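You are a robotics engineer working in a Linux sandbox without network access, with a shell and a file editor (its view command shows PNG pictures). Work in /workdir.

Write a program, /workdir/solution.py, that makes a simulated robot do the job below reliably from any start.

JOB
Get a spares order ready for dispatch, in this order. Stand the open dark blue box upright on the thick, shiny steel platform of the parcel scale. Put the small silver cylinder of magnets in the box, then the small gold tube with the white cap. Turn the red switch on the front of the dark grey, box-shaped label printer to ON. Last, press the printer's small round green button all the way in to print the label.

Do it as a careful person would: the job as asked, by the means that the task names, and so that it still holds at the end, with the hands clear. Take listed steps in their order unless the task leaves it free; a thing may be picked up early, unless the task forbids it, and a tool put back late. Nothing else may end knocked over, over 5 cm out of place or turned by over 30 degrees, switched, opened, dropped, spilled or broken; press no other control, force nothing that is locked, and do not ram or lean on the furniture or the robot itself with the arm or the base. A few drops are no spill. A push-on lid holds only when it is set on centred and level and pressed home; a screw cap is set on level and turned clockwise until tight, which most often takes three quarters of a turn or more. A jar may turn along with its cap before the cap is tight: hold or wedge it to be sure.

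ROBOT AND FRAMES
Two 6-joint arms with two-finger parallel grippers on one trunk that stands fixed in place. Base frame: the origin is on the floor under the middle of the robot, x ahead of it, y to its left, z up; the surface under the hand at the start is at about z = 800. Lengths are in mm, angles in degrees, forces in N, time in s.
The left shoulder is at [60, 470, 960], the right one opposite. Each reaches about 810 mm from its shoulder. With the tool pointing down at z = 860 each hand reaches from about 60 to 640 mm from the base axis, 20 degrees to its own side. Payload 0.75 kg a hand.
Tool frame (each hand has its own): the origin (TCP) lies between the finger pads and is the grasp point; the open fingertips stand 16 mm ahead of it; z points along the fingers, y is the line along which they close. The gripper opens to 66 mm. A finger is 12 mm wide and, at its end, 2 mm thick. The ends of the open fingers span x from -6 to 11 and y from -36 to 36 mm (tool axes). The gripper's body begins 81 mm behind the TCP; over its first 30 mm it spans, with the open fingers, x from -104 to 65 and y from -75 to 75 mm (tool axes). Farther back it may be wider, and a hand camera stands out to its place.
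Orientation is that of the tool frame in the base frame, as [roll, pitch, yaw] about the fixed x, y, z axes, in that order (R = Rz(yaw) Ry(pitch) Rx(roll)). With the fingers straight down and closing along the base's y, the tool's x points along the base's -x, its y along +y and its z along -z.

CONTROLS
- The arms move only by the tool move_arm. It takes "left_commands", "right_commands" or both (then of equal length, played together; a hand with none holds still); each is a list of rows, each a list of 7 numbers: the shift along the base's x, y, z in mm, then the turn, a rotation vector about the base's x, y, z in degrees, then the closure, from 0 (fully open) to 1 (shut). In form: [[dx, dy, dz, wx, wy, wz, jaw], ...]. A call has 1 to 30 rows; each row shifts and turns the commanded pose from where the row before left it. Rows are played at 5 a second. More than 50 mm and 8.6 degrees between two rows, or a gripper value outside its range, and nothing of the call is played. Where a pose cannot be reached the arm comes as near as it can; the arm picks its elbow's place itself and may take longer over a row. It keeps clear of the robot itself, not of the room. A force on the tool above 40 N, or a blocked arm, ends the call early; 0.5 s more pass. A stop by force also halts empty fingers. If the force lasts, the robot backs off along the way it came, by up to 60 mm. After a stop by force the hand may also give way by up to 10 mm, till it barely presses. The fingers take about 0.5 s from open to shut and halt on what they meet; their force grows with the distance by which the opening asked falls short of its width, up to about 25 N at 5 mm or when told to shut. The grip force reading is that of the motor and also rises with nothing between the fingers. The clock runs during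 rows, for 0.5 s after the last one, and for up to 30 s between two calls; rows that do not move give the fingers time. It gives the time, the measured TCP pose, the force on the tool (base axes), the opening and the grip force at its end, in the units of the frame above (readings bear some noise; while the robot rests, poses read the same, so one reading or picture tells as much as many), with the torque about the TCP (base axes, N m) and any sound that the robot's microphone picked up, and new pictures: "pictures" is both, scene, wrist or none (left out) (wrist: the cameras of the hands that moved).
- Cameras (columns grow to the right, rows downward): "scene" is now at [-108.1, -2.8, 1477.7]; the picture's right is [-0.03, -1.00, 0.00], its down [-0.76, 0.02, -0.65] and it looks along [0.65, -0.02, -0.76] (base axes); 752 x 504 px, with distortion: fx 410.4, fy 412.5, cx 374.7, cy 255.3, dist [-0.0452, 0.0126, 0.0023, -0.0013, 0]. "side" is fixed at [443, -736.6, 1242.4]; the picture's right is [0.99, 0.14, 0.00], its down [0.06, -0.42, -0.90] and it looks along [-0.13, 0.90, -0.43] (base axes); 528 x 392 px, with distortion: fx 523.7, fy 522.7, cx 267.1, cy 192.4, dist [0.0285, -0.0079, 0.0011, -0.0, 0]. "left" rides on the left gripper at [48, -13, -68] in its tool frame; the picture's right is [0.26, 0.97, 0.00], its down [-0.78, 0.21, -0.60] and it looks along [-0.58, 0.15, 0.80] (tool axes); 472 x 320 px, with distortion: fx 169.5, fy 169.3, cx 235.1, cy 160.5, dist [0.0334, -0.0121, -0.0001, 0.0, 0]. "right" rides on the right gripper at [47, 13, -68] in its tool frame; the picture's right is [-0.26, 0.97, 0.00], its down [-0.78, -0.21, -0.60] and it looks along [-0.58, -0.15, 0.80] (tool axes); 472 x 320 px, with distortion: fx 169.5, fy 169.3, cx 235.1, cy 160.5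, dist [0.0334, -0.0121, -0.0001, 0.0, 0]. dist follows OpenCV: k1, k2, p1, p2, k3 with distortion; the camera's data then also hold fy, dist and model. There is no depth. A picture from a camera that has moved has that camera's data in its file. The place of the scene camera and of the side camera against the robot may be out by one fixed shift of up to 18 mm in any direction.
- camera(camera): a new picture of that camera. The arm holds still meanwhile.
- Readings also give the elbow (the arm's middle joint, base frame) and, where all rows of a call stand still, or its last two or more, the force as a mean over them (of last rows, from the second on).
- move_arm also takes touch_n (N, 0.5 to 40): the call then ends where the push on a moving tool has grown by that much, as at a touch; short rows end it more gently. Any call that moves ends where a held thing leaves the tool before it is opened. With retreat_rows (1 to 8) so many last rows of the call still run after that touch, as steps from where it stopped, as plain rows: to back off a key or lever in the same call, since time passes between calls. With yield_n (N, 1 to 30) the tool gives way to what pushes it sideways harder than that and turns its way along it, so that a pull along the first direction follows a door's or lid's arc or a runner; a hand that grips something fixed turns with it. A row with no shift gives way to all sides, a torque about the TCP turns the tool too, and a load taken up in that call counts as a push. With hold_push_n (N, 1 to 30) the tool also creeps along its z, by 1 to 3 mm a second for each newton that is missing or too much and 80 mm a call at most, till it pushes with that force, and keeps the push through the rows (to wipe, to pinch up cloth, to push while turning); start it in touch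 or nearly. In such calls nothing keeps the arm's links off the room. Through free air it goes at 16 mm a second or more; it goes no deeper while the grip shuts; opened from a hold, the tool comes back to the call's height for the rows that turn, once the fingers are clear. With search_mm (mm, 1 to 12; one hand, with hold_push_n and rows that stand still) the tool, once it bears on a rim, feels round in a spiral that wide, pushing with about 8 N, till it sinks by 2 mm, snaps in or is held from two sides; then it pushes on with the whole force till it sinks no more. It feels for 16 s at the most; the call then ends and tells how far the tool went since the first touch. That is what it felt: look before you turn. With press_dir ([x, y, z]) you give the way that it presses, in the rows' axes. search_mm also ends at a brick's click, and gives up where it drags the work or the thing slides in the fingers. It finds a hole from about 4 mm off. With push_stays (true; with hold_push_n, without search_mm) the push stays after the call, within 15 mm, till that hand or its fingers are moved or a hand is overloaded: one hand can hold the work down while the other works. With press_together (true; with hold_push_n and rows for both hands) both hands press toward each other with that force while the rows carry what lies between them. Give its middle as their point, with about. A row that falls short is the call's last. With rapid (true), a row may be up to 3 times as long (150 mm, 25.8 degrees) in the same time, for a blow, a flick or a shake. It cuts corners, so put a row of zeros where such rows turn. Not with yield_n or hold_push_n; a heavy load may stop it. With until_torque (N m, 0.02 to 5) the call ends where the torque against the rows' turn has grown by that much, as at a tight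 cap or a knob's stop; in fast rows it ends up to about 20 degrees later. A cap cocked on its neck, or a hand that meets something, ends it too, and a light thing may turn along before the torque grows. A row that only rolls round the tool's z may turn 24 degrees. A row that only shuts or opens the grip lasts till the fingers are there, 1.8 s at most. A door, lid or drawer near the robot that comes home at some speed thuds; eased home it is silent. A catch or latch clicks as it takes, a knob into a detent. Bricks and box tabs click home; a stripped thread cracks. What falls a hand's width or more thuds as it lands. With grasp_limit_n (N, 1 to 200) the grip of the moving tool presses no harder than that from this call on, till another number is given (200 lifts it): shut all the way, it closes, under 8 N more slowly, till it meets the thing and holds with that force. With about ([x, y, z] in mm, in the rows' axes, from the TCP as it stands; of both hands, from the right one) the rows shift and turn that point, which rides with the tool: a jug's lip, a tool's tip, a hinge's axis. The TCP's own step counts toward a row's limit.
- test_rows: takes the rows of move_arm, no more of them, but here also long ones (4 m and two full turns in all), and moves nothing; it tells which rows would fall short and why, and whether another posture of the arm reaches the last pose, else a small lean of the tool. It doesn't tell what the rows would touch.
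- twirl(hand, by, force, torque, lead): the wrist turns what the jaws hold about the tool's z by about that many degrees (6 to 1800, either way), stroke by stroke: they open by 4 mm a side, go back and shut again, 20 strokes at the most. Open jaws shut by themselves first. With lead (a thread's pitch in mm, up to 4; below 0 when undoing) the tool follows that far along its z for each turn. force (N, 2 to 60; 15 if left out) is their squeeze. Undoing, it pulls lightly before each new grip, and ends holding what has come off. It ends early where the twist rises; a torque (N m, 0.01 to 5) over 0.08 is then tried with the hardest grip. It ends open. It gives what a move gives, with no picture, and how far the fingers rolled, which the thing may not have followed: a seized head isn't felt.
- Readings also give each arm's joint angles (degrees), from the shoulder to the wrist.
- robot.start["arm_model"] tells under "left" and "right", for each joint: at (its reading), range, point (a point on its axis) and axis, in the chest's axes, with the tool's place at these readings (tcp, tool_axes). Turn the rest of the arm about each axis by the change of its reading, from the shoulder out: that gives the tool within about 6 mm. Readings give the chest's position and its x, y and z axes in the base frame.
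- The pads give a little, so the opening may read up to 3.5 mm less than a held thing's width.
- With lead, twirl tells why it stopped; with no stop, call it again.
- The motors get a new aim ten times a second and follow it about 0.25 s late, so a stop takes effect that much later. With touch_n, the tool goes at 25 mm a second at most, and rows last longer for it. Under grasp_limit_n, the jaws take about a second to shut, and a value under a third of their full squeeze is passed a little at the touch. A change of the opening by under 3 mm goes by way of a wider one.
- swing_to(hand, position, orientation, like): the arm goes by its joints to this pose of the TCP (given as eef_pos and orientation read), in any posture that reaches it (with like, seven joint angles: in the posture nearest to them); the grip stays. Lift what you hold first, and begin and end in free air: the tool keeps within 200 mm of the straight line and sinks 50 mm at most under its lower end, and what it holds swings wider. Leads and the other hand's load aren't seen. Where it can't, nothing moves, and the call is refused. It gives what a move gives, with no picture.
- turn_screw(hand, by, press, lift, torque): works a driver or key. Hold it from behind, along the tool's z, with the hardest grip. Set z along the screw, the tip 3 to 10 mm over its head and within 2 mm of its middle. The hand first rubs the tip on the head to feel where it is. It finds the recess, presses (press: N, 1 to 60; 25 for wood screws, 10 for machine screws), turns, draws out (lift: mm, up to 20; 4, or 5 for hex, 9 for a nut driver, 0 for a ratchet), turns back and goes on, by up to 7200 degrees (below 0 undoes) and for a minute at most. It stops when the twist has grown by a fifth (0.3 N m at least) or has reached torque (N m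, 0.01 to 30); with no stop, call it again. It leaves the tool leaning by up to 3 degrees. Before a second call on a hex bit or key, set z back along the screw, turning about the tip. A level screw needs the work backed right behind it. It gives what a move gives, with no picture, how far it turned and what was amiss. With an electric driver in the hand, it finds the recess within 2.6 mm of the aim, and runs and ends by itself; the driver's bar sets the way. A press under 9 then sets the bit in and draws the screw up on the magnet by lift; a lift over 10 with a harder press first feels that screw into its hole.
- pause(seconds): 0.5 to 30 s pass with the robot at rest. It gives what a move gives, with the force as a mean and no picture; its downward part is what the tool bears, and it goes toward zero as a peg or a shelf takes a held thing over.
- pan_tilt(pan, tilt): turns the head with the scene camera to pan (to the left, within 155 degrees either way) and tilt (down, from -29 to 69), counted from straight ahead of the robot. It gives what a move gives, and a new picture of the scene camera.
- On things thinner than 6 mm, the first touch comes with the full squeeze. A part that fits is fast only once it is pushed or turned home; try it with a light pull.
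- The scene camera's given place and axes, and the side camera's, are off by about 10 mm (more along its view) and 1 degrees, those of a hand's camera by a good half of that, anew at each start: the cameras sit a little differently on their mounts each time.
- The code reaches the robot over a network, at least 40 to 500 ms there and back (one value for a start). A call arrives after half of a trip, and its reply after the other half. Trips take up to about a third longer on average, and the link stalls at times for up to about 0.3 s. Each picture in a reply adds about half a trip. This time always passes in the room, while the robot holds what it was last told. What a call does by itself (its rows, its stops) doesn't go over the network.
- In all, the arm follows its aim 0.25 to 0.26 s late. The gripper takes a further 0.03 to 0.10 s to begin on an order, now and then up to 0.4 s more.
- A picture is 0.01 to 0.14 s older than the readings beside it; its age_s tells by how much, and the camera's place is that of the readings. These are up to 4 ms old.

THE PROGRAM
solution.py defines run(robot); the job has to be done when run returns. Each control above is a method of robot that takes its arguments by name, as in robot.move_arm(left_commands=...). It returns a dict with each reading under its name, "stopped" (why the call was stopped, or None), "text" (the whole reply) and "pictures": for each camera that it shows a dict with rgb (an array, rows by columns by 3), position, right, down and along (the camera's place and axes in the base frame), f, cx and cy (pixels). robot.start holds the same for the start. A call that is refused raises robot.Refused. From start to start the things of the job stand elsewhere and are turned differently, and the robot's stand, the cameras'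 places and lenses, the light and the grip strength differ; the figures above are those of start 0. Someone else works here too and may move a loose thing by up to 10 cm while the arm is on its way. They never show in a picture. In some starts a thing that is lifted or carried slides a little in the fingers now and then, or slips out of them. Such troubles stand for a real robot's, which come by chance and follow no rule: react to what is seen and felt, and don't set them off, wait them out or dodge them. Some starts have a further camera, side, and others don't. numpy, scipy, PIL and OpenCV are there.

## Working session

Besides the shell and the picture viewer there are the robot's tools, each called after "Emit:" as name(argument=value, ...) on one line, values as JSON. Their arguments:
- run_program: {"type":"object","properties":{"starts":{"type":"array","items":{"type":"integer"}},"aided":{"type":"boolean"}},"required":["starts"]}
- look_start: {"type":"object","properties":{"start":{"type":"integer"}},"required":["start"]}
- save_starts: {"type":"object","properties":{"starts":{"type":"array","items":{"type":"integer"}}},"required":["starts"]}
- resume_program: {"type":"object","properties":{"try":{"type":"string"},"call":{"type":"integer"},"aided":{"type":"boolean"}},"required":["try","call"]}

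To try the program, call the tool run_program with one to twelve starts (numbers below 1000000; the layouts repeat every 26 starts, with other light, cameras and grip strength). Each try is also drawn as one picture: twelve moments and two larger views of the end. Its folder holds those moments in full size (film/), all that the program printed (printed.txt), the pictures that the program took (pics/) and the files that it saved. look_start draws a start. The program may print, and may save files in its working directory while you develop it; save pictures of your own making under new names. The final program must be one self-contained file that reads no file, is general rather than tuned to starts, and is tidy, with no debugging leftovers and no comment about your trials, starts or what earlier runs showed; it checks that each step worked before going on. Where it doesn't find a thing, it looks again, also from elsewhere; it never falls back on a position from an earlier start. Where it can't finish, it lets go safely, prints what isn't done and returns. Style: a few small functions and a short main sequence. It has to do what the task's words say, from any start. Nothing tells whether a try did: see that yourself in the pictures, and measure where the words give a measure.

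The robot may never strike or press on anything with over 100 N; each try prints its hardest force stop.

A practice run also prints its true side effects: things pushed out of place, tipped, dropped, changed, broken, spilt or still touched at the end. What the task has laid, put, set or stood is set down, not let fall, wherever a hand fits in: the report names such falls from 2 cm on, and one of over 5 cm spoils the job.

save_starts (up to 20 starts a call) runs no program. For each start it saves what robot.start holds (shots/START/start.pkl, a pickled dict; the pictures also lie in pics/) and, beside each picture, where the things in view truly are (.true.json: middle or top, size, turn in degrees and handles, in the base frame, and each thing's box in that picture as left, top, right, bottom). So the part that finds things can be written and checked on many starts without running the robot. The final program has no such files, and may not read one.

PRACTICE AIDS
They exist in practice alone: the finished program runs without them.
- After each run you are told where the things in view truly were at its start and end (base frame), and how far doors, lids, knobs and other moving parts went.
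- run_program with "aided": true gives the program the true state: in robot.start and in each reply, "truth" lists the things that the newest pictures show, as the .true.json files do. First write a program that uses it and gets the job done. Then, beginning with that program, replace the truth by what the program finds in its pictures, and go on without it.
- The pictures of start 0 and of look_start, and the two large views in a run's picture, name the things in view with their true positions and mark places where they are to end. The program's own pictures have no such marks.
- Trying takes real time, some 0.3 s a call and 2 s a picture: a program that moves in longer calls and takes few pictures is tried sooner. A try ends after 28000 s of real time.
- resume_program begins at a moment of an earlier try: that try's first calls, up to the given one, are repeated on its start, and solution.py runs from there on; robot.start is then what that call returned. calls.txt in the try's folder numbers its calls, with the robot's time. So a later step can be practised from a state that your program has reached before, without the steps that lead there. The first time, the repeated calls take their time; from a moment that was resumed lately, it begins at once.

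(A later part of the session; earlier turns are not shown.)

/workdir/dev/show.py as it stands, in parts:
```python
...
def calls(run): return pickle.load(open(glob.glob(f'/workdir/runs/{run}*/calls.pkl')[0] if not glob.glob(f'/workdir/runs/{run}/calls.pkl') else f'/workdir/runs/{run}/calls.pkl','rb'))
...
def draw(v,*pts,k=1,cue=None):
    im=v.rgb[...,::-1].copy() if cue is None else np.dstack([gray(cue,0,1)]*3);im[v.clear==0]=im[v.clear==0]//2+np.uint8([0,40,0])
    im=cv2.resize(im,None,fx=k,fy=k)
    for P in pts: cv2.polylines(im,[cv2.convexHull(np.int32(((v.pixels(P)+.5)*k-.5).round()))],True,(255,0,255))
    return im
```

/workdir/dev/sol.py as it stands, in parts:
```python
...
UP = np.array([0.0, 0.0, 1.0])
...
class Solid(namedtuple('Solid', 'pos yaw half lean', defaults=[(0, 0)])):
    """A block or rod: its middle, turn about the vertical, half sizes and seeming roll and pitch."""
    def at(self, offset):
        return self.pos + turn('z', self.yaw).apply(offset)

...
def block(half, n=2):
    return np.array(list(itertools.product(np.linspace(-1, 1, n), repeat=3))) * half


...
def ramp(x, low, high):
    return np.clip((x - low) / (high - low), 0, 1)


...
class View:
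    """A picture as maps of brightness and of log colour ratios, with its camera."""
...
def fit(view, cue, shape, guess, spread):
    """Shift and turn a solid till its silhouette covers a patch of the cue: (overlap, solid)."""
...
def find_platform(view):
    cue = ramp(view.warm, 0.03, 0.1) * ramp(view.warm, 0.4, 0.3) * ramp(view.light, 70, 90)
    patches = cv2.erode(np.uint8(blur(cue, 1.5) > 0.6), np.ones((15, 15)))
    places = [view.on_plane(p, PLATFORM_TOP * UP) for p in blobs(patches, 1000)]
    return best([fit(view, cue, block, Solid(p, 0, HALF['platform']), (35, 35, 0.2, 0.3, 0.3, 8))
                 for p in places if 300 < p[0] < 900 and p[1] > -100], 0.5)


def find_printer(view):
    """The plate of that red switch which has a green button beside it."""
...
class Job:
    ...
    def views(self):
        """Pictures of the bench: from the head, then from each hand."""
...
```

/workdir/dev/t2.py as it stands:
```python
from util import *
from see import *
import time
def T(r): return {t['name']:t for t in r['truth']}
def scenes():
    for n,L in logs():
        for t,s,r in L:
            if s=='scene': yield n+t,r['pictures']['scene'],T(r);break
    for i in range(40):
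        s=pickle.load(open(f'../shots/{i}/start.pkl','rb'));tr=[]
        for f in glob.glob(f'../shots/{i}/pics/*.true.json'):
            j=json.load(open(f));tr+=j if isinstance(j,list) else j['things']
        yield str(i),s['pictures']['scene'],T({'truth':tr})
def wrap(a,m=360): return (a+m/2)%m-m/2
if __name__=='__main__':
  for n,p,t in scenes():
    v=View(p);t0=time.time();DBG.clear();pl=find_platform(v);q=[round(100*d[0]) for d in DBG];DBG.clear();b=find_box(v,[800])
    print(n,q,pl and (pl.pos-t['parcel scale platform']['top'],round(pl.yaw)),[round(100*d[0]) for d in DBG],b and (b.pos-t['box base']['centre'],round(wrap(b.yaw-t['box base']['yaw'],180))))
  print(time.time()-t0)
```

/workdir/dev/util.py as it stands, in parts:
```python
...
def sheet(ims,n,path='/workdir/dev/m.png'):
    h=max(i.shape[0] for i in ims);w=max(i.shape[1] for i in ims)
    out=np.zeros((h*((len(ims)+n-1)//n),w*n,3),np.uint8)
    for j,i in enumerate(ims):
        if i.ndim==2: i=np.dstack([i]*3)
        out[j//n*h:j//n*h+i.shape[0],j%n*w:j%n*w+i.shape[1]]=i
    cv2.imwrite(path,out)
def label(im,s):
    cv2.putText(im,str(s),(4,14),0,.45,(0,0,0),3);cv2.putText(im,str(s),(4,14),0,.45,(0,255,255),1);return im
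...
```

```bash
cd /workdir; cat dev/ed.py dev/harness.py dev/show.py dev/util.py dev/skip.py; ls runs dev
```

```text
import re
class Ed:
    def __init__(s,f='/workdir/dev/sol.py'): s.f=f;s.s=open(f).read()
    def sub(s,a,b):
        assert s.s.count(a)==1,(s.s.count(a),a);s.s=s.s.replace(a,b)
    def fn(s,name,new):
        m=re.search(r'^( *)def '+name+r'\(.*\n(?:\1 .*\n|\n(?=\n*\1 ))*',s.s,re.M);assert m,name
        s.s=s.s[:m.start()]+new.lstrip('\n')+(s.s[m.end():] if new else s.s[m.end():].lstrip('\n'))
    def save(s):
        open(s.f,'w').write(s.s);compile(s.s,'x','exec');open('/workdir/solution.py','w').write(s.s+open('/workdir/dev/harness.py').read())


# ==== development harness
import pickle as _pk, traceback as _tb
np.set_printoptions(precision=1, suppress=True, linewidth=200)
_OUT = open('out.txt', 'w'); _LOG = []; _N = [0]
def _log(*a): print(f'[{_N[0]}]', *a, file=_OUT, flush=True)
def _fmt(x):
    if isinstance(x, Solid): return f'S({x.pos} {x.yaw:.0f} {x.half})'
    if isinstance(x, Grasp): return f'G({x.offset} {x.yaw} {x.tilt})'
    if isinstance(x, Rotation): return f'R{x.as_euler("xyz", degrees=True)}'
    if isinstance(x, Arm): return x.side
    if isinstance(x, dict): return '{' + ' '.join(f'{k}:{_fmt(v)}' for k, v in x.items()) + '}'
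    if isinstance(x, (View, Job)) or callable(x): return ''
    if isinstance(x, tuple): return ' '.join(map(_fmt, x))
    if isinstance(x, (float, np.floating)): return f'{x:.2f}'
    return str(x)
def _trace(owner, name):
    f = owner[name] if isinstance(owner, dict) else getattr(owner, name)
    def g(*a, **k):
        try: r = f(*a, **k)
        except Exception as e: _log(name, 'RAISED', e); raise
        s = a[0]
        extra = f'| {s.pos} F{s.force} w{s.width}' if isinstance(s, Arm) else ''
        if name == 'play': 
            if not (a[1][3:].any() and not a[1][:3].any() or s.reply['stopped'] or 'heard' in s.reply or any('reach' in k for k in s.reply)): return r
            extra += f' T{(s.torque*100)} {_fmt(s.rot)} j{s.reply[s.side+"_joint angles"][4:]} {s.reply.get("heard","")} {[v for k,v in s.reply.items() if "reach" in k]}'
        _log(name, _fmt(tuple(x for x in a if not isinstance(x, dict) and not (isinstance(x, np.ndarray) and x.size > 9))), k or '', '->', _fmt(r), extra)
        return r
    owner.__setitem__(name, g) if isinstance(owner, dict) else setattr(owner, name, g)
for _n in 'fit find_again find_plate find_button pointer_angle camera_shift best_grasp relay_spot scale_spot find_packed_rod survey'.split():
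    if _n in globals(): _trace(globals(), _n)
for _n in 'play move grip swing'.split(): _trace(Arm, _n)
if hasattr(Job, 'survey'): _trace(Job, 'survey')
class _Robot:
    def __init__(s, r): s.r = r; s.start = r.start; s.Refused = r.Refused; _LOG.append((0, 'start', {}, r.start))
    def __getattr__(s, n):
        def g(**k):
            _N[0] += 1; r = getattr(s.r, n)(**k); _LOG.append((_N[0], n, k, r)); return r
        return g
_run = run
def run(robot):
    try: _run(_Robot(robot))
    except Exception: print(_tb.format_exc()[-900:])
    finally: _pk.dump(_LOG, open('calls.pkl', 'wb'))
import sys
from util import *
def calls(run): return pickle.load(open(glob.glob(f'/workdir/runs/{run}*/calls.pkl')[0] if not glob.glob(f'/workdir/runs/{run}/calls.pkl') else f'/workdir/runs/{run}/calls.pkl','rb'))
if __name__=='__main__':
    ims=[]
    for a in sys.argv[1:]:
        if '_' in a: L=calls(a);run=a;continue
        for cam,p in L[int(a)][3]['pictures'].items():
            im=p['rgb'][...,::-1];im=im[:260,46:426] if cam!='scene' else im[110:370,170:550]
            ims.append(label(im.copy(),f'{run} {a} {cam}'))
    sheet(ims,min(4,len(ims)))
def views(run):
    import sol
    L=calls(run);dark={'left':1.,'right':1.};sh={};V={}
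    for n,f,k,r in L[1:]:
        for s,p in r.get('pictures',{}).items():
            if s in dark:
                q,Q=pose(r,s)
                if r[s+'_width']>64.5: v=sol.View(p);dark[s]=np.minimum(dark[s],sol.darkness(v));sh[s]=sol.camera_shift(v,q,Rot.from_matrix(Q),dark[s])
                V[n]=sol.View(p,sh[s],q+sol.fingers(r[s+'_width'])@Q.T)
            else: V[n]=sol.View(p)
            V[n].rgb=p['rgb'];V[n].r=r;V[n].cam=s
    return V
def draw(v,*pts,k=1,cue=None):
    im=v.rgb[...,::-1].copy() if cue is None else np.dstack([gray(cue,0,1)]*3);im[v.clear==0]=im[v.clear==0]//2+np.uint8([0,40,0])
    im=cv2.resize(im,None,fx=k,fy=k)
    for P in pts: cv2.polylines(im,[cv2.convexHull(np.int32(((v.pixels(P)+.5)*k-.5).round()))],True,(255,0,255))
    return im
import numpy as np,cv2,pickle,json,glob
from scipy.spatial.transform import Rotation as Rot
np.set_printoptions(precision=1,suppress=True,linewidth=200)
def proj(p,X):
    X=np.atleast_2d(X).astype(float)
    R=np.array([p['right'],p['down'],p['along']]);c=(X-p['position'])@R.T
    z=np.maximum(c[:,2],1e-3)
    x,y=c[:,0]/z,c[:,1]/z;k1,k2,p1,p2,k3=p['dist'];r=np.minimum(x*x+y*y,4);s=1+k1*r+k2*r*r
    return np.c_[p['f']*(x*s+2*p1*x*y+p2*(r+2*x*x))+p['cx'],p['fy']*(y*s+p1*(r+2*y*y)+2*p2*x*y)+p['cy']]
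def wire(t):
    n=t['name'];out=[]
    a=np.linspace(0,2*np.pi,24)
    if n in('box base',):
        c=np.array(t['centre']);R=Rot.from_euler('z',t['yaw'],degrees=True).as_matrix()
        for z in t['foot_top_z']:
            out.append(np.array([[70,50,0],[70,-50,0],[-70,-50,0],[-70,50,0],[70,50,0]])@R.T+[c[0],c[1],z])
    if n in('magnet stack','eyelet refill tube'):
        c=t['centre'];r=t['size'][0]/2
        for z in t['foot_top_z']: out.append(np.c_[c[0]+r*np.cos(a),c[1]+r*np.sin(a),z+0*a])
    if n=='parcel scale platform':
        out.append(np.array([[140,160,0],[140,-160,0],[-140,-160,0],[-140,160,0],[140,160,0]])+t['top'])
    if n in('label printer power switch','label printer print button'):
        c=t['handles'][0];out.append(np.c_[c[0]+0*a,c[1]+10*np.cos(a),c[2]+10*np.sin(a)])
    return out
def overlay(p,truth,k=1):
    im=cv2.resize(p['rgb'][...,::-1].copy(),None,fx=k,fy=k,interpolation=cv2.INTER_CUBIC)
    for t in truth:
        for w in wire(t):
            if ((w-p['position'])@p['along']).min()<5: continue
            cv2.polylines(im,[np.round(((proj(p,w)+.5)*k-.5)*16).astype(np.int32)],False,(0,0,255),1,cv2.LINE_AA,4)
    return im
def sheet(ims,n,path='/workdir/dev/m.png'):
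    h=max(i.shape[0] for i in ims);w=max(i.shape[1] for i in ims)
    out=np.zeros((h*((len(ims)+n-1)//n),w*n,3),np.uint8)
    for j,i in enumerate(ims):
        if i.ndim==2: i=np.dstack([i]*3)
        out[j//n*h:j//n*h+i.shape[0],j%n*w:j%n*w+i.shape[1]]=i
    cv2.imwrite(path,out)
def label(im,s):
    cv2.putText(im,str(s),(4,14),0,.45,(0,0,0),3);cv2.putText(im,str(s),(4,14),0,.45,(0,255,255),1);return im
def pose(r,h): return np.array(r[h+'_eef_pos']),Rot.from_euler('xyz',r[h+'_orientation'],degrees=True).as_matrix()
def logs(pat='../runs/00[68]_*'):
    for d in sorted(glob.glob(pat)):
        try: yield d.split('/')[-1],pickle.load(open(d+'/log.pkl','rb'))
        except FileNotFoundError: pass
def gray(x,lo=-1,hi=1): return (np.clip((x-lo)/(hi-lo),0,1)*255).astype(np.uint8)
Job.stand_box = lambda s: None
Job.pack = lambda s, n: None
dev:
aided1.py
aided2.py
aided3.py
ed.py
fing0.py
fing1.py
fing2.py
harness.py
kin.py
m.png
m2.png
see.py
show.py
skip.py
sol.py
summ.py
t1.py
t10.py
t11.py
t12.py
t13.py
t2.py
t3.py
t4.py
t5.py
t6.py
t7.py
t8.py
t9.py
util.py
vis.py

runs:
003_start0
004_start0
005_start0
006_start2
007_start2
008_start1
008_start11
008_start12
008_start19
008_start20
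008_start22
008_start4
008_start5
009_start12
009_start2
010_start12
011_start12
012_start19
012_start22
012_start4
012_start5
```

```bash
cd /workdir; grep -v " fit " runs/012_start22/out.txt | cut -c1-330 | head -40; cat runs/012_start22/printed.txt
```

```text
[1] camera_shift  [ 350.6   52.4 1029.6] R[ 179.4   -0.5 -180. ]  -> [1.9 6.  5.1] 
[2] camera_shift  [ 388.8 -255.5 1058.2] R[-179.6   -0.4 -179.9]  -> [1.4 0.4 6.9] 
[3] play left [ 0.   0.   0.  -0.6 -0.5  0. ] 1  -> False | [ 351.7   51.8 1024.5] F[ 12.7 -19.7   9.2] w66.0 T[40. 17.  0.] R[ 179.4   -0.3 -180. ] j[0.0, 99.9, 55.1]  []
[3] move left [ 350.6   52.4 1029.6] {'within': 25} -> False | [ 351.7   51.8 1024.5] F[ 12.7 -19.7   9.2] w66.0
[4] move left [ 280.  423. 1060.] R[180.   0. 180.] {'step': 35, 'within': 40} -> False | [ 281.8  423.4 1070.9] F[11.7 -3.4  5.8] w66.0
[5] play right [ 0.   0.   0.   0.4 -0.4 -0.1] 1  -> False | [ 389.9 -254.6 1056.9] F[9.4 6.2 6.8] w66.0 T[-31.  25.  -3.] R[-179.7   -0.1 -179.9] j[-0.1, 91.4, 33.0]  []
[5] move right [ 388.8 -255.5 1058.2] {'within': 25} -> False | [ 389.9 -254.6 1056.9] F[9.4 6.2 6.8] w66.0
[6] move right [ 280. -423. 1060.] R[180.   0. 180.] {'step': 35, 'within': 40} -> False | [ 281.1 -421.9 1064.1] F[8.9 2.  4.5] w66.0
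[7] survey  box  -> {platform:S([513.1 204.3 859. ] 0 (140, 160, 0)) plate:S([ 562.2 -192.3  875. ] 1 (0, 39, 39)) box:S([427.1 -55.2 821.9] -20 (70, 50, 22.5)) magnets:S([ 464.3 -150.3  820. ] 0 (9, 9, 20)) tube:S([299.8  58.9 825. ] 0 (8, 8, 25))} 
[8] survey  box  -> {platform:S([513.3 203.9 859. ] 0 (140, 160, 0)) plate:S([ 561.8 -192.1  875. ] 2 (0, 39, 39)) box:S([427.  -55.3 822. ] -20 (70, 50, 22.5)) magnets:S([ 463.7 -150.3  820. ] 0 (9, 9, 20)) tube:S([299.7  59.1 825. ] 0 (8, 8, 25))} 
[8] best_grasp left box 20  -> G([-69.  10.   8.] 270 8) | [ 281.8  423.4 1070.9] F[11.7 -3.4  5.8] w66.0
[8] best_grasp left box  -> G([-69.  10.   8.] 270 0) | [ 281.8  423.4 1070.9] F[11.7 -3.4  5.8] w66.0
[9] move left [365.6 -22.2 920. ] R[-180.     0.    69.9] {'within': 15.0} -> False | [359.2 -14.4 918. ] F[-16.9  27.3  -5.1] w66.0
[10] camera_shift  [359.4 -15.2 917.8] R[-178.7    0.4   70.6]  -> [3.5 4.8 5.5] 
[10] find_again  box  -> S([454.5 -89.  821.9] -24 (70, 50, 22.5)) 
[10] best_grasp left box  -> None | [359.4 -15.2 917.8] F[-17.3  27.9  -5. ] w66.0
[11] grip left 66  -> None | [359.4 -15.3 917.9] F[-14.4  26.2  -5.2] w66.0
[13] move left [359.4 -15.3 987.9] R[-178.7    0.4   70.6] {'step': 12} -> False | [349.9  -0.6 991.1] F[-1.7  2.1 -9.2] w66.0
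[14] grip left 66  -> None | [349.8   0.1 991.9] F[-1.9  2.8 -8.5] w66.0
[15] move left [349.8   0.1 991.9] {'within': 25} -> False | [347.8   2.4 993.9] F[ 18.5 -29.9   8.6] w66.0
[16] move left [ 280.  423. 1060.] R[180.   0. 180.] {'step': 35, 'within': 40} -> False | [ 283.4  420.8 1084.5] F[11.2 -3.9  6.1] w66.0
[17] survey  box  -> {platform:S([513.4 203.9 859. ] 0 (140, 160, 0)) plate:S([ 561.8 -192.1  875. ] 2 (0, 39, 39)) box:S([427.2 -55.8 821.8] -20 (70, 50, 22.5)) magnets:S([ 463.1 -150.1  820. ] 0 (9, 9, 20)) tube:S([299.8  59.  825. ] 0 (8, 8, 25))} 
[18] survey  box  -> {platform:S([513.  204.3 859. ] 0 (140, 160, 0)) plate:S([ 561.8 -192.1  875. ] 1 (0, 39, 39)) box:S([427.3 -55.7 821.9] -20 (70, 50, 22.5)) magnets:S([ 463.  -150.2  820. ] 0 (9, 9, 20)) tube:S([299.7  59.  825. ] 0 (8, 8, 25))} 
[18] best_grasp left box 20  -> G([-69. -10.   8.] 270 16) | [ 283.4  420.8 1084.5] F[11.2 -3.9  6.1] w66.0
[18] best_grasp left box  -> G([-69.  10.   8.] 270 0) | [ 283.4  420.8 1084.5] F[11.2 -3.9  6.1] w66.0
[19] move left [365.9 -22.7 919.9] R[-180.    0.   70.] {'within': 15.0} -> False | [359.3 -11.7 916.7] F[-17.9  27.5  -6. ] w66.0
[20] camera_shift  [359.5 -12.3 916.9] R[-179.    -0.1   71.1]  -> [3.6 4.7 5.5] 
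[20] find_again  box  -> S([454.8 -89.1 821.8] -24 (70, 50, 22.5)) 
[20] best_grasp left box  -> None | [359.5 -12.3 916.9] F[-17.2  28.   -5.5] w66.0
[21] grip left 66  -> None | [359.4 -12.4 916.9] F[-15.6  26.1  -5.3] w66.0
[23] move left [359.4 -12.4 986.9] R[-179.    0.   71.] {'step': 12} -> False | [349.8   0.2 984.2] F[-2.1  2.7 -9.4] w66.0
[24] grip left 66  -> None | [349.9   0.2 986.7] F[-2.8  5.  -9.9] w66.0
[25] move left [349.9   0.2 986.7] {'within': 25} -> False | [349.7   0.5 986.5] F[ 19.5 -29.9   5.8] w66.0
[26] move left [ 280.  423. 1060.] R[180.   0. 180.] {'step': 35, 'within': 40} -> False | [ 280.6  419.9 1084.8] F[12.2 -4.3  5.3] w66.0
[27] survey  box  -> {platform:S([513.2 204.  859. ] 0 (140, 160, 0)) plate:S([ 561.9 -192.3  875. ] 1 (0, 39, 39)) box:S([427.  -55.4 822. ] -20 (70, 50, 22.5)) magnets:S([ 464.3 -150.3  820. ] 0 (9, 9, 20)) tube:S([299.8  59.  825. ] 0 (8, 8, 25))} 
[28] survey  box  -> {platform:S([512.7 204.3 859. ] 0 (140, 160, 0)) plate:S([ 561.9 -192.3  875. ] 1 (0, 39, 39)) box:S([427.2 -55.4 821.8] -20 (70, 50, 22.5)) magnets:S([ 463.6 -150.3  820. ] 0 (9, 9, 20)) tube:S([299.5  59.1 825. ] 0 (8, 8, 25))} 
[28] best_grasp left box 20  -> G([-69.  10.   8.] 270 8) | [ 280.6  419.9 1084.8] F[12.2 -4.3  5.3] w66.0
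[28] best_grasp left box  -> G([-69.  10.   8.] 270 0) | [ 280.6  419.9 1084.8] F[12.2 -4.3  5.3] w66.0
[29] move left [365.6 -22.6 919.8] R[-180.     0.    70.2] {'within': 15.0} -> False | [362.9 -13.9 918.9] F[-13.7  21.3  -2.8] w66.0
[30] camera_shift  [362.9 -14.  918.7] R[-178.9    0.1   71.4]  -> [3.6 5.  5.5] 
Setback: no way to grasp the box
Setback: no way to grasp the box
Setback: no way to grasp the box
Setback: no way to grasp the box
Setback: no way to grasp the box
Not done: stand the box on the scale; put the magnets in the box; put the tube in the box; switch the printer on; print the label
```

```bash
cd /workdir; grep -n "find_packed_rod\|RAISED" runs/012_start5/out.txt runs/012_start19/out.txt runs/012_start4/out.txt | cut -c1-250; cat runs/012_start5/printed.txt; ls runs/012_start5
```

```text
runs/012_start5/out.txt:425:[190] find_packed_rod  magnets S([479.4 181.5 879.5] -89 (70, 50, 22.5))  -> S([474.2 150.1 883. ] 0 (9, 9, 20)) 
runs/012_start5/out.txt:525:[237] find_packed_rod  tube S([480.  180.9 879.3] -88 (70, 50, 22.5))  -> None 
runs/012_start5/out.txt:574:[245] find_packed_rod  tube S([481.6 181.  879. ] -89 (70, 50, 22.5))  -> None 
runs/012_start5/out.txt:737:[266] survey RAISED could not find the tube
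runs/012_start5/out.txt:783:[269] find_packed_rod  tube S([481.9 180.8 879. ] -88 (70, 50, 22.5))  -> None 
runs/012_start5/out.txt:952:[291] survey RAISED could not find the tube
runs/012_start5/out.txt:998:[294] find_packed_rod  tube S([481.8 180.8 878.9] -89 (70, 50, 22.5))  -> None 
runs/012_start5/out.txt:1166:[310] find_packed_rod  tube S([481.8 181.2 878.8] -88 (70, 50, 22.5))  -> None 
runs/012_start19/out.txt:313:[152] find_packed_rod  magnets S([477.1 310.1 879.5] 90 (70, 50, 22.5))  -> S([476.  282.7 883. ] 0 (9, 9, 20)) 
runs/012_start19/out.txt:413:[196] find_packed_rod  tube S([476.6 310.2 879.2] 90 (70, 50, 22.5))  -> None 
runs/012_start19/out.txt:459:[204] find_packed_rod  tube S([476.5 305.9 879.8] 90 (70, 50, 22.5))  -> S([478.4 340.3 888. ] 0 (8, 8, 25)) 
runs/012_start4/out.txt:310:[140] find_packed_rod  magnets S([416.1 199.  880.1] -90 (70, 50, 22.5))  -> S([419.7 161.6 883. ] 0 (9, 9, 20)) 
runs/012_start4/out.txt:421:[182] find_packed_rod  tube S([416.5 198.1 880.2] 90 (70, 50, 22.5))  -> S([417.5 226.9 888. ] 0 (8, 8, 25)) 
Setback: the tube not seen in the box
Setback: could not find the tube
Setback: could not find the tube
Setback: no way to grasp the tube
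Setback: no way to grasp the tube
Not done: put the tube in the box; switch the printer on; print the label
calls.pkl
calls.txt
film
film.png
out.txt
pics
printed.txt
solution.py
```

```bash
cd /workdir/dev; sed -n 510,525p ../runs/012_start5/out.txt | cut -c1-220; cat > t14.py <<'E'
from show import *
import sol
ims=[]
for run,ns in (('012_start5',(237,245)),('012_start19',(196,204)),('012_start4',(182,))):
    V=views(run)
    for n in ns:
        v=V[n]
        ims.append(label(draw(v,k=2)[60:420,220:740].copy(),f'{run} {n}'))
        ims.append(draw(v,k=2,cue=sol.ramp(v.red-v.blue,-.1,.6))[60:420,220:740].copy())
sheet(ims,4)
E
python t14.py
```

```text
[229] move left [478.8 210.8 893.7] {'within': inf} -> False | [479.5 210.  896.6] F[ 4.6 -3.2 12.3] w14.8
[230] move left [478.8 210.8 892.6] {'within': inf} -> False | [479.9 210.  896.1] F[ 6.  -3.4 14.4] w14.8
[231] grip left 34.80  -> None | [478.4 211.7 888. ] F[ 1.8 -0.1  5.4] w34.8
[233] move left [478.4 211.7 958. ] R[-179.5    7.9   91.7] {'step': 12} -> False | [479.1 211.6 957.1] F[-1.7 -0.8 -8.5] w34.8
[234] grip left 66  -> None | [479.5 211.9 957.9] F[ 1.2 -0.8 -6.7] w65.6
[236] move left [492.2 217.5 991.1] R[180.    0.   94.2]  -> False | [492.6 215.8 994.5] F[-7.2  5.   1.1] w65.6
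[237] camera_shift  [492.8 216.2 991.7] R[179.8  -0.4  94.2]  -> [-0.9  6.2 12.8] 
[237] fit   S([494.4 187.6 881.1] -86 (70, 50, 22.5)) 20 20 1 2 2 6  -> 0.81 S([480.  180.9 879.3] -88 (70, 50, 22.5)) 
[237] find_again  box  -> S([480.  180.9 879.3] -88 (70, 50, 22.5)) 
[237] fit   S([476.2 210.4 888. ] 0 (8, 8, 25)) 10 10 0 1 1 0  -> 0.83 S([476.6 212.9 888. ] 0 (8, 8, 25)) 
[237] fit   S([475.8 206.2 871. ] 0 (25, 8, 8)) 10 10 0 1 1 45  -> 0.53 S([477.2 197.4 871. ] 96 (25, 8, 8)) 
[237] fit   S([475.8 206.2 871. ] 90 (25, 8, 8)) 10 10 0 1 1 45  -> 0.53 S([476.7 197.4 871. ] 94 (25, 8, 8)) 
[237] fit   S([473.9 150.6 888. ] 0 (8, 8, 25)) 10 10 0 1 1 0  -> 0.74 S([474.9 154.7 888. ] 0 (8, 8, 25)) 
[237] fit   S([473.2 140.3 871. ] 0 (25, 8, 8)) 10 10 0 1 1 45  -> 0.60 S([474.5 135.6 871. ] -89 (25, 8, 8)) 
[237] fit   S([473.2 140.3 871. ] 90 (25, 8, 8)) 10 10 0 1 1 45  -> 0.60 S([474.6 135.6 871. ] 91 (25, 8, 8)) 
[237] find_packed_rod  tube S([480.  180.9 879.3] -88 (70, 50, 22.5))  -> None 
```

View /workdir/dev/m.png

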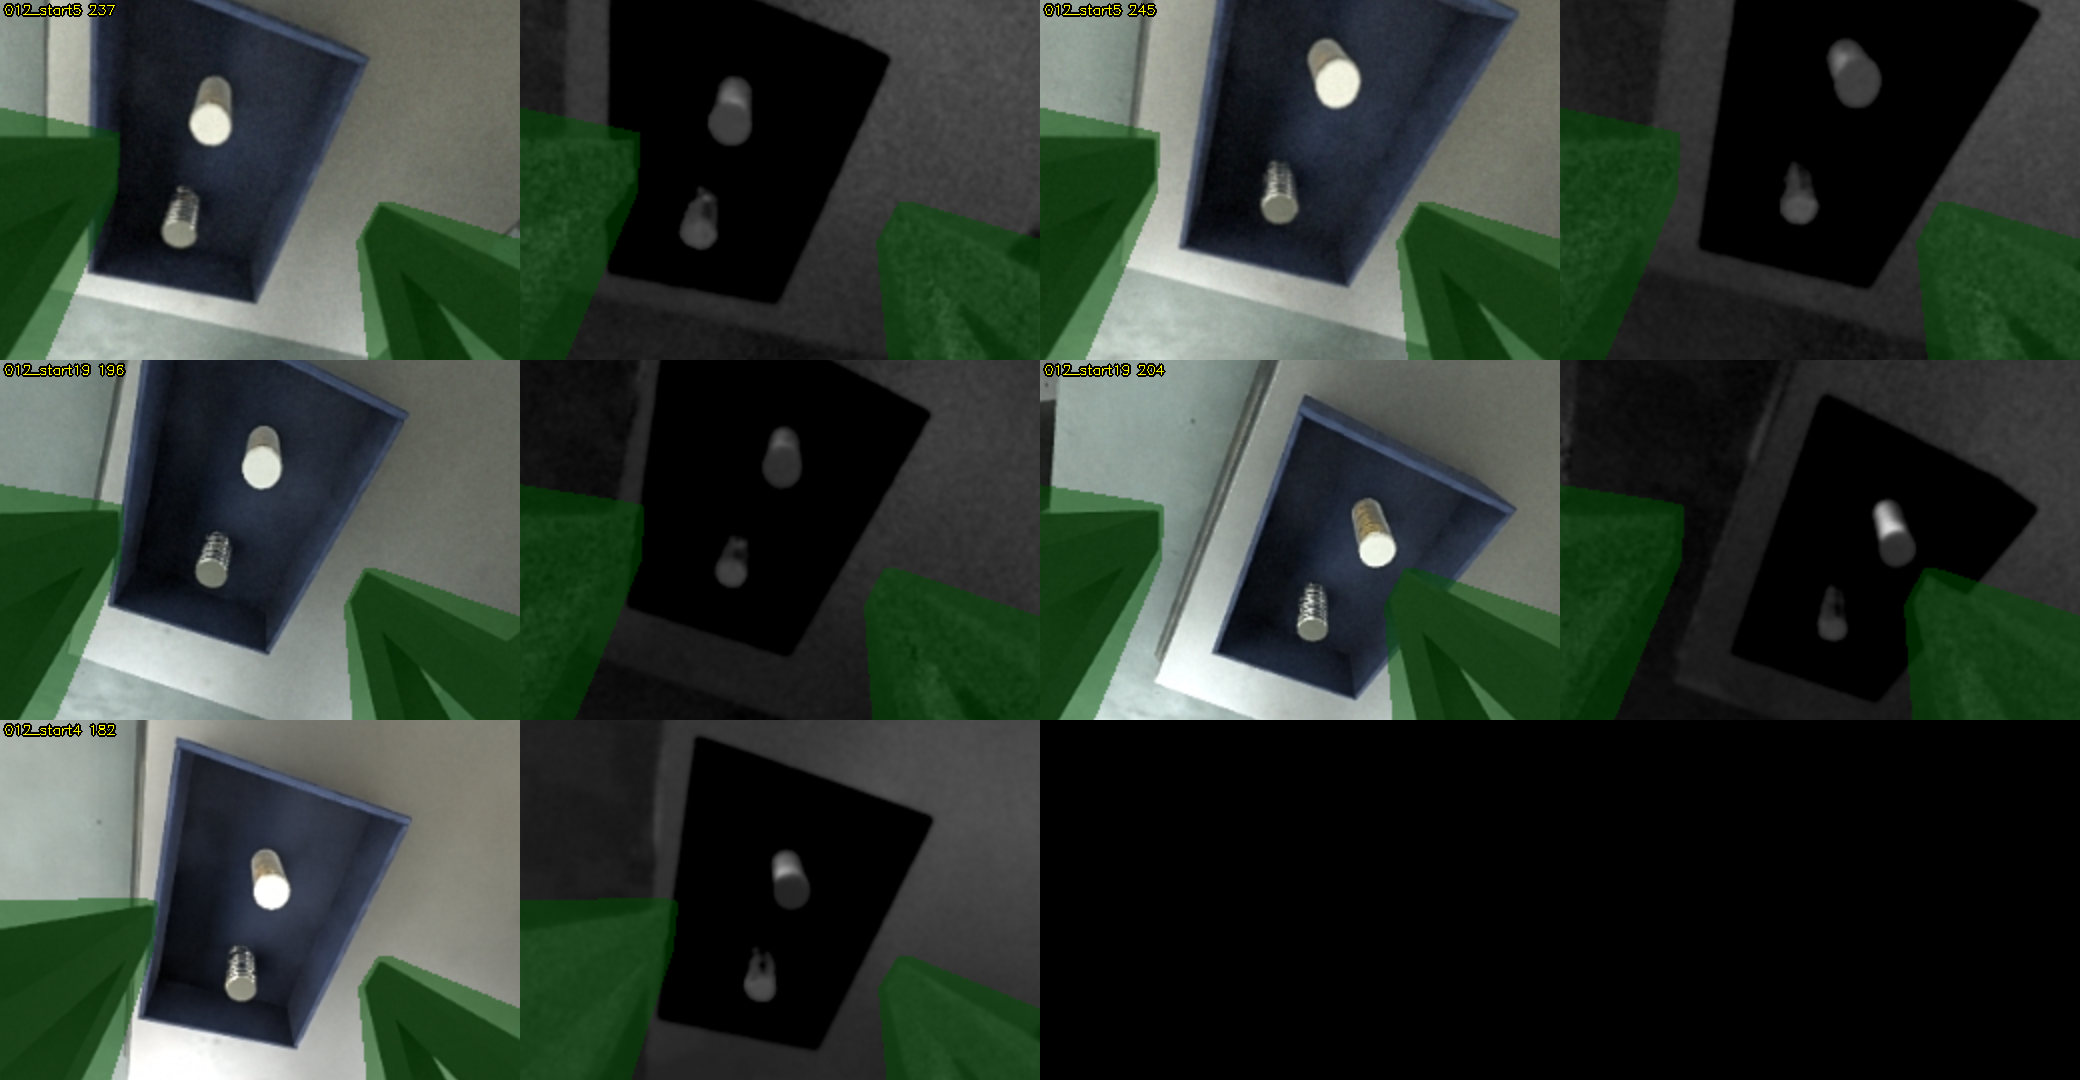

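```bash
cd /workdir/dev; grep "survey" ../runs/012_start5/out.txt | tail -8 | cut -c1-400; for r in 012_start5 012_start19 012_start4 009_start2 009_start12; do echo $r; grep -B60 scale_spot ../runs/$r/out.txt | grep "survey\|find_again\|scale_spot" | cut -c1-260; done; cat t10.py; cat ../shots/22/pics/*scene.true.json | head -c 1500
```

```text
[243] survey  box  -> {platform:S([540.4 187.4 859. ] 1 (140, 160, 0)) plate:S([ 588.7 -234.2  875. ] 0 (0, 39, 39)) box:S([475.5 159.2 881.2] -85 (70, 50, 22.5)) magnets:S([655.5 156.3 879. ] 0 (9, 9, 20))} 
[266] survey RAISED could not find the tube
[267] survey  box  -> {platform:S([540.5 187.6 859. ] 1 (140, 160, 0)) plate:S([ 588.7 -234.1  875. ] 1 (0, 39, 39)) box:S([475.2 159.1 881.2] -86 (70, 50, 22.5)) magnets:S([657.7 157.3 879. ] 0 (9, 9, 20))} 
[291] survey RAISED could not find the tube
[292] survey  box  -> {platform:S([540.  185.4 859. ] 1 (140, 160, 0)) plate:S([ 588.3 -234.2  875. ] 0 (0, 39, 39)) box:S([475.4 159.2 881.2] -85 (70, 50, 22.5)) magnets:S([653.9 155.6 879. ] 0 (9, 9, 20))} 
[307] survey  box tube  -> {platform:S([541.4 185.3 859. ] 1 (140, 160, 0)) plate:S([ 588.3 -234.1  875. ] 1 (0, 39, 39)) box:S([475.4 159.2 881.2] -85 (70, 50, 22.5)) magnets:S([655.3 156.1 879. ] 0 (9, 9, 20)) tube:S([505.3 222.4 884. ] 0 (8, 8, 25))} 
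[308] survey  box  -> {platform:S([540.3 187.6 859. ] 1 (140, 160, 0)) plate:S([ 589.5 -234.3  875. ] -0 (0, 39, 39)) box:S([475.6 159.1 881.2] -85 (70, 50, 22.5)) magnets:S([658.6 157.4 879. ] 0 (9, 9, 20))} 
[323] survey  box tube  -> {platform:S([540.7 185.  859. ] 1 (140, 160, 0)) plate:S([ 588.8 -234.1  875. ] 0 (0, 39, 39)) box:S([475.1 159.3 881.2] -85 (70, 50, 22.5)) magnets:S([583.4 154.8 868. ] 91 (20, 9, 9)) tube:S([504.5 222.3 884. ] 0 (8, 8, 25))} 
012_start5
[52] survey  box box  -> {platform:S([535.7 183.4 859. ] -0 (140, 160, 0)) plate:S([ 588.4 -234.2  875. ] 1 (0, 39, 39)) box:S([ 364.2 -112.1  822.2] -7 (70, 50, 22.5)) magnets:S([ 294.9 -354.5  820. ] 0 (9, 9, 20)) tube:S([337.2  10.2 825. ] 0 (8, 8, 25))} 
[54] find_again  box  -> S([374.  -84.  821.1] -8 (70, 50, 22.5)) 
[56] find_again  box  -> S([374.6 -84.6 819.9] -8 (70, 50, 22.5)) 
[60] find_again  box  -> S([374.7 -86.3 818.9] -8 (70, 50, 22.5)) 
[68] scale_spot left S([535.5 183.  859. ] -0 (140, 160, 0)) G([ 0. 49.  8.] 0 8)  -> S([495.5 183.1 881.5] -90 (70, 50, 22.5)) | [381.5 -38.1 824.1] F[  8.  -14.1   5. ] w2.0
012_start19
[7] survey  box  -> {platform:S([511.9 304.8 859. ] -0 (140, 160, 0)) plate:S([ 557.5 -106.7  875. ] -0 (0, 39, 39)) box:S([351.5 -58.8 821.9] 21 (70, 50, 22.5)) magnets:S([466.7 -82.9 820. ] 0 (9, 9, 20)) tube:S([305.8 157.3 825. ] 0 (8, 8, 25))} 
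[8] survey  box  -> {platform:S([512.7 305.3 859. ] 0 (140, 160, 0)) plate:S([ 557.3 -106.6  875. ] 0 (0, 39, 39)) box:S([351.5 -58.8 822. ] 21 (70, 50, 22.5)) magnets:S([466.6 -82.7 820. ] 0 (9, 9, 20)) tube:S([305.8 157.4 825. ] 0 (8, 8, 25))} 
[10] find_again  box  -> S([384.3 -82.6 820.9] 19 (70, 50, 22.5)) 
[12] find_again  box  -> S([386.8 -78.3 820.6] 20 (70, 50, 22.5)) 
[15] find_again  box  -> S([386.  -78.1 820.4] 19 (70, 50, 22.5)) 
[23] scale_spot left S([512.7 305.3 859. ] 0 (140, 160, 0)) G([ 0. 49.  8.] 0 16)  -> S([472.7 305.3 881.5] -90 (70, 50, 22.5)) | [368.7 -31.3 827.1] F[-13.2  29.    0.5] w1.8
012_start4
[7] survey  box  -> {platform:S([465.1 206.8 859. ] 0 (140, 160, 0)) plate:S([ 521.3 -201.3  875. ] 1 (0, 39, 39)) box:S([ 260.2 -131.4  821.8] 92 (70, 50, 22.5)) magnets:S([ 350.4 -161.8  820. ] 0 (9, 9, 20)) tube:S([211.5 138.6 825. ] 0 (8, 8, 25))} 
[8] survey  box  -> {platform:S([465.2 207.  859. ] 0 (140, 160, 0)) plate:S([ 521.2 -201.3  875. ] 2 (0, 39, 39)) box:S([ 260.1 -131.5  821.9] 92 (70, 50, 22.5)) magnets:S([ 350.5 -161.9  820. ] 0 (9, 9, 20)) tube:S([211.7 138.4 825. ] 0 (8, 8, 25))} 
[10] find_again  box  -> S([ 280.5 -148.2  822.5] 96 (70, 50, 22.5)) 
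[12] find_again  box  -> S([ 279.5 -147.2  822.7] 96 (70, 50, 22.5)) 
[17] find_again  box  -> S([ 279.2 -146.5  822.6] 95 (70, 50, 22.5)) 
[34] scale_spot left S([465.2 207.  859. ] 0 (140, 160, 0)) G([69.  0.  8.] -90 8)  -> S([425.2 206.7 881.5] 90 (70, 50, 22.5)) | [273.4 -79.6 831.7] F[ 11.7 -33.6  -0.4] w1.8
009_start2
[27] survey  box  -> {platform:S([482.4 241.6 859. ] 0 (140, 160, 0)) plate:S([ 538.3 -162.7  875. ] 2 (0, 40, 40)) box:S([388.8 -73.6 821.7] 81 (70, 50, 22.5)) magnets:S([ 346.7 -199.1  820. ] 0 (9, 9, 20)) tube:S([308.  184.5 825. ] 0 (8, 8, 25))} 
[28] survey  box  -> {platform:S([482.2 241.5 859. ] 0 (140, 160, 0)) plate:S([ 538.3 -162.7  875. ] 2 (0, 40, 40)) box:S([389.  -73.1 821.8] 80 (70, 50, 22.5)) magnets:S([ 346.8 -199.2  820. ] 0 (9, 9, 20)) tube:S([307.7 184.5 825. ] 0 (8, 8, 25))} 
[30] find_again  box  -> S([389.  -96.7 822.4] 81 (70, 50, 22.5)) 
[32] find_again  box  -> S([ 388.3 -101.5  823.2] 82 (70, 50, 22.5)) 
[36] find_again  box  -> S([ 387.2 -101.8  824. ] 82 (70, 50, 22.5)) 
[39] scale_spot left S([482.2 241.5 859. ] 0 (140, 160, 0)) G([ 0. 49.  8.] 180 16)  -> S([442.2 241.3 881.5] -270 (70, 50, 22.5)) | [338.5 -92.1 826.5] F[-0.8  3.9  0. ] w1.9
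009_start12
[5] survey  box  -> {platform:S([563.4 254.1 859. ] 1 (140, 160, 0)) plate:S([ 620.  -151.6  875. ] 2 (0, 40, 40)) box:S([452.6 -47.6 821.9] -10 (70, 50, 22.5)) magnets:S([ 436.9 -230.5  820. ] 0 (9, 9, 20)) tube:S([327.2 110.2 825. ] 0 (8, 8, 25))} 
[6] survey  box  -> {platform:S([563.5 253.7 859. ] 1 (140, 160, 0)) plate:S([ 619.8 -151.9  875. ] 2 (0, 40, 40)) box:S([452.6 -47.5 822. ] -10 (70, 50, 22.5)) magnets:S([ 437.  -230.7  820. ] 0 (9, 9, 20)) tube:S([326.9 110.1 825. ] 0 (8, 8, 25))} 
[8] find_again  box  -> S([471.9 -52.4 820.7] -10 (70, 50, 22.5)) 
[10] find_again  box  -> S([474.7 -55.3 819.4] -11 (70, 50, 22.5)) 
[13] find_again  box  -> S([475.6 -56.5 818.5] -11 (70, 50, 22.5)) 
[16] scale_spot left S([563.5 253.7 859. ] 1 (140, 160, 0)) G([ 0. 49.  8.] 0 24)  -> S([523.5 253.1 881.5] -89 (70, 50, 22.5)) | [485.1  -7.2 825.9] F[-15.1  20.8   2.4] w2.0
from t2 import scenes,T
from util import *
from sol import *
import time
NM={'magnets':'magnet stack','tube':'eyelet refill tube','box':'box base'}
class R: start=pickle.load(open('../shots/0/start.pkl','rb'))
print(R.start['arm_model']['left']['range'])
for n,p,t in scenes():
    j=Job(R);j.views=lambda:[View(p)];t0=time.time()
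    try: w=j.survey()
    except Setback as e: print(n,e);continue
    b=w['box'].pos-t['box base']['centre'];b[2]=0
    e=lambda k,c:np.int32((w[k].pos-c-b)[:2].round()) if k in w else None
    print(n,np.int32(b[:2]),e('platform',t['parcel scale platform']['top']),round(w['platform'].yaw),e('plate',t['label printer power switch']['pivot']),round(w['plate'].yaw),[(e(k,t[NM[k]]['centre']),w[k].half[0]) if k in w else None for k in('magnets','tube')])
print(time.time()-t0)
{"time_s": 0.0, "things": [{"name": "box base", "centre": [451.0, -71.0, 822.0], "size": [140.0, 100.0, 45.0], "yaw": 155.0, "tilt": 0, "foot_top_z": [800.0, 845.0], "box": [388, 209, 447, 272]}, {"name": "parcel scale platform", "top": [550.0, 200.0, 859.0], "size": [320.0, 280.0], "yaw": -90.0}, {"name": "magnet stack", "centre": [489.0, -173.0, 820.0], "size": [18.0, 18.0, 40.0], "yaw": -118.0, "tilt": 0, "foot_top_z": [800.0, 840.0], "box": [452, 224, 462, 239]}, {"name": "eyelet refill tube", "centre": [320.0, 51.0, 825.0], "size": [16.0, 16.0, 50.0], "yaw": -8.0, "tilt": 0, "foot_top_z": [800.0, 850.0], "box": [362, 271, 369, 287]}, {"name": "label printer power switch", "centre": [587.0, -218.0, 875.0], "handles": [[579.0, -218.0, 875.0]], "moves": "turns", "axis": [1.0, 0.0, 0.0], "pivot": [600.0, -218.0, 875.0], "now": 0.0, "shut_open": [0.0, 90.0], "box": [468, 183, 481, 199]}, {"name": "label printer print button", "centre": [590.0, -340.0, 860.0], "handles": [[583.0, -340.0, 860.0]], "moves": "slides", "axis": [1.0, 0.0, 0.0], "now": -0.0, "shut_open": [0.0, 5.0], "box": [513, 192, 524, 201]}, {"name": "parcel scale pan", "centre": [550.0, 200.0, 854.0], "moves": "slides", "axis": [0.0, 0.0, -1.0], "now": 1.2, "shut_open": [-2.0, 10.0], "box": [237, 159, 382, 246]}, {"name": "parcel scale",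 "centre": [578.0, 200.0, 1000.0], "size": [340.0, 375.0, 400.0], "yaw": -90.0, "tilt": 0, "foot_top_z": [800.0, 1200.0], "box": [239, 21, 382, 261]}, {"name": "label printer li
```

```bash
cd /workdir/dev; cat > t15.py <<'E'
from show import *
from sol import *
import sol
TR={'012_start5':(550,200),'012_start19':(550,300),'012_start4':(500,200),'012_start22':(550,200),'009_start2':(500,250),'009_start12':(600,250)}
ims=[]
for run,c in TR.items():
    L=calls(run)
    P=[r['pictures']['scene'] for n,f,k,r in L[1:] if f=='pan_tilt' and k['pan']==0]
    for p in P[0],P[-1]:
        v=View(p);v.rgb=p['rgb'];pl=find_printer(v);b=pl.pos[:2]-(c[0]+50,c[1]-418)
        s=find_platform(v)
        cue = ramp(v.warm, 0.03, 0.1) * ramp(v.warm, 0.4, 0.3) * ramp(v.light, 70, 90)
        out=[]
        for h in 0,8,15,22:
            o,t=fit(v,cue,block,Solid(s.pos-h*UP,0,(140,160,h)),(35,35,.2,.3,.3,8));out.append(f'{o:.2f} {t.pos[:2]-c-b}')
        print(run,b,out)
    if len(ims)<6: ims+= [draw(v,s.at(block(s.half)),k=3)[350:900,450:1250],draw(v,s.at(block(s.half)),k=3,cue=cue)[350:900,450:1250]]
sheet(ims[:4],2)
E
python t15.py
```

```text
012_start5 [-11.5 -16.2] ['0.85 [-3.5 -1. ]', '0.85 [5.5 0.7]', '0.84 [14.6  0.8]', '0.82 [24.9  2.2]']
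012_start5 [-11.2 -16.1] ['0.55 [1.4 1.7]', '0.57 [5.2 2.5]', '0.56 [11.3  2.6]', '0.55 [24.6  3.3]']
012_start19 [-42.5  11.3] ['0.85 [ 6.6 -5.7]', '0.85 [16.2 -3.3]', '0.84 [24.8 -1.3]', '0.81 [36.8  0.2]']
012_start19 [-43.2  11.3] ['0.56 [ 8.1 -5.6]', '0.56 [18.6 -3.5]', '0.55 [25.8 -1.1]', '0.54 [38.2  0.3]']
012_start4 [-28.7  16.7] ['0.88 [-5.9 -9.8]', '0.89 [-0.4 -8. ]', '0.88 [ 8.3 -7.4]', '0.85 [21.2 -7.2]']
012_start4 [-29.   16.6] ['0.62 [-2.  -9.8]', '0.62 [ 0.4 -8.3]', '0.62 [ 8.9 -7.8]', '0.60 [18.2 -7. ]']
012_start22 [-37.8  25.7] ['0.87 [  1.2 -21.7]', '0.85 [ 13.9 -20.9]', '0.82 [ 20.3 -20.1]', '0.80 [ 33.3 -19.7]']
012_start22 [-38.3  25.7] ['0.87 [  2.3 -22.1]', '0.85 [  9.8 -21.3]', '0.82 [ 20.6 -20.6]', '0.80 [ 33.7 -19.8]']
009_start2 [-11.7   5.4] ['0.88 [ -3.9 -14.1]', '0.88 [  1.7 -12.4]', '0.86 [  9.6 -11.9]', '0.84 [ 22.  -10.8]']
009_start2 [-11.7   5.4] ['0.60 [ -4.  -14.7]', '0.61 [  1.7 -12.7]', '0.60 [ 12.4 -12.3]', '0.58 [ 18.8 -10.9]']
009_start12 [-30.   16.4] ['0.87 [ -5.2 -12.3]', '0.85 [  5.4 -11.2]', '0.83 [ 16.6 -10.2]', '0.81 [25.8 -8.1]']
009_start12 [-30.3  16.2] ['0.57 [ -4.4 -12.3]', '0.56 [  2.8 -10.8]', '0.55 [13.6 -9.4]', '0.53 [27.4 -8.2]']
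```

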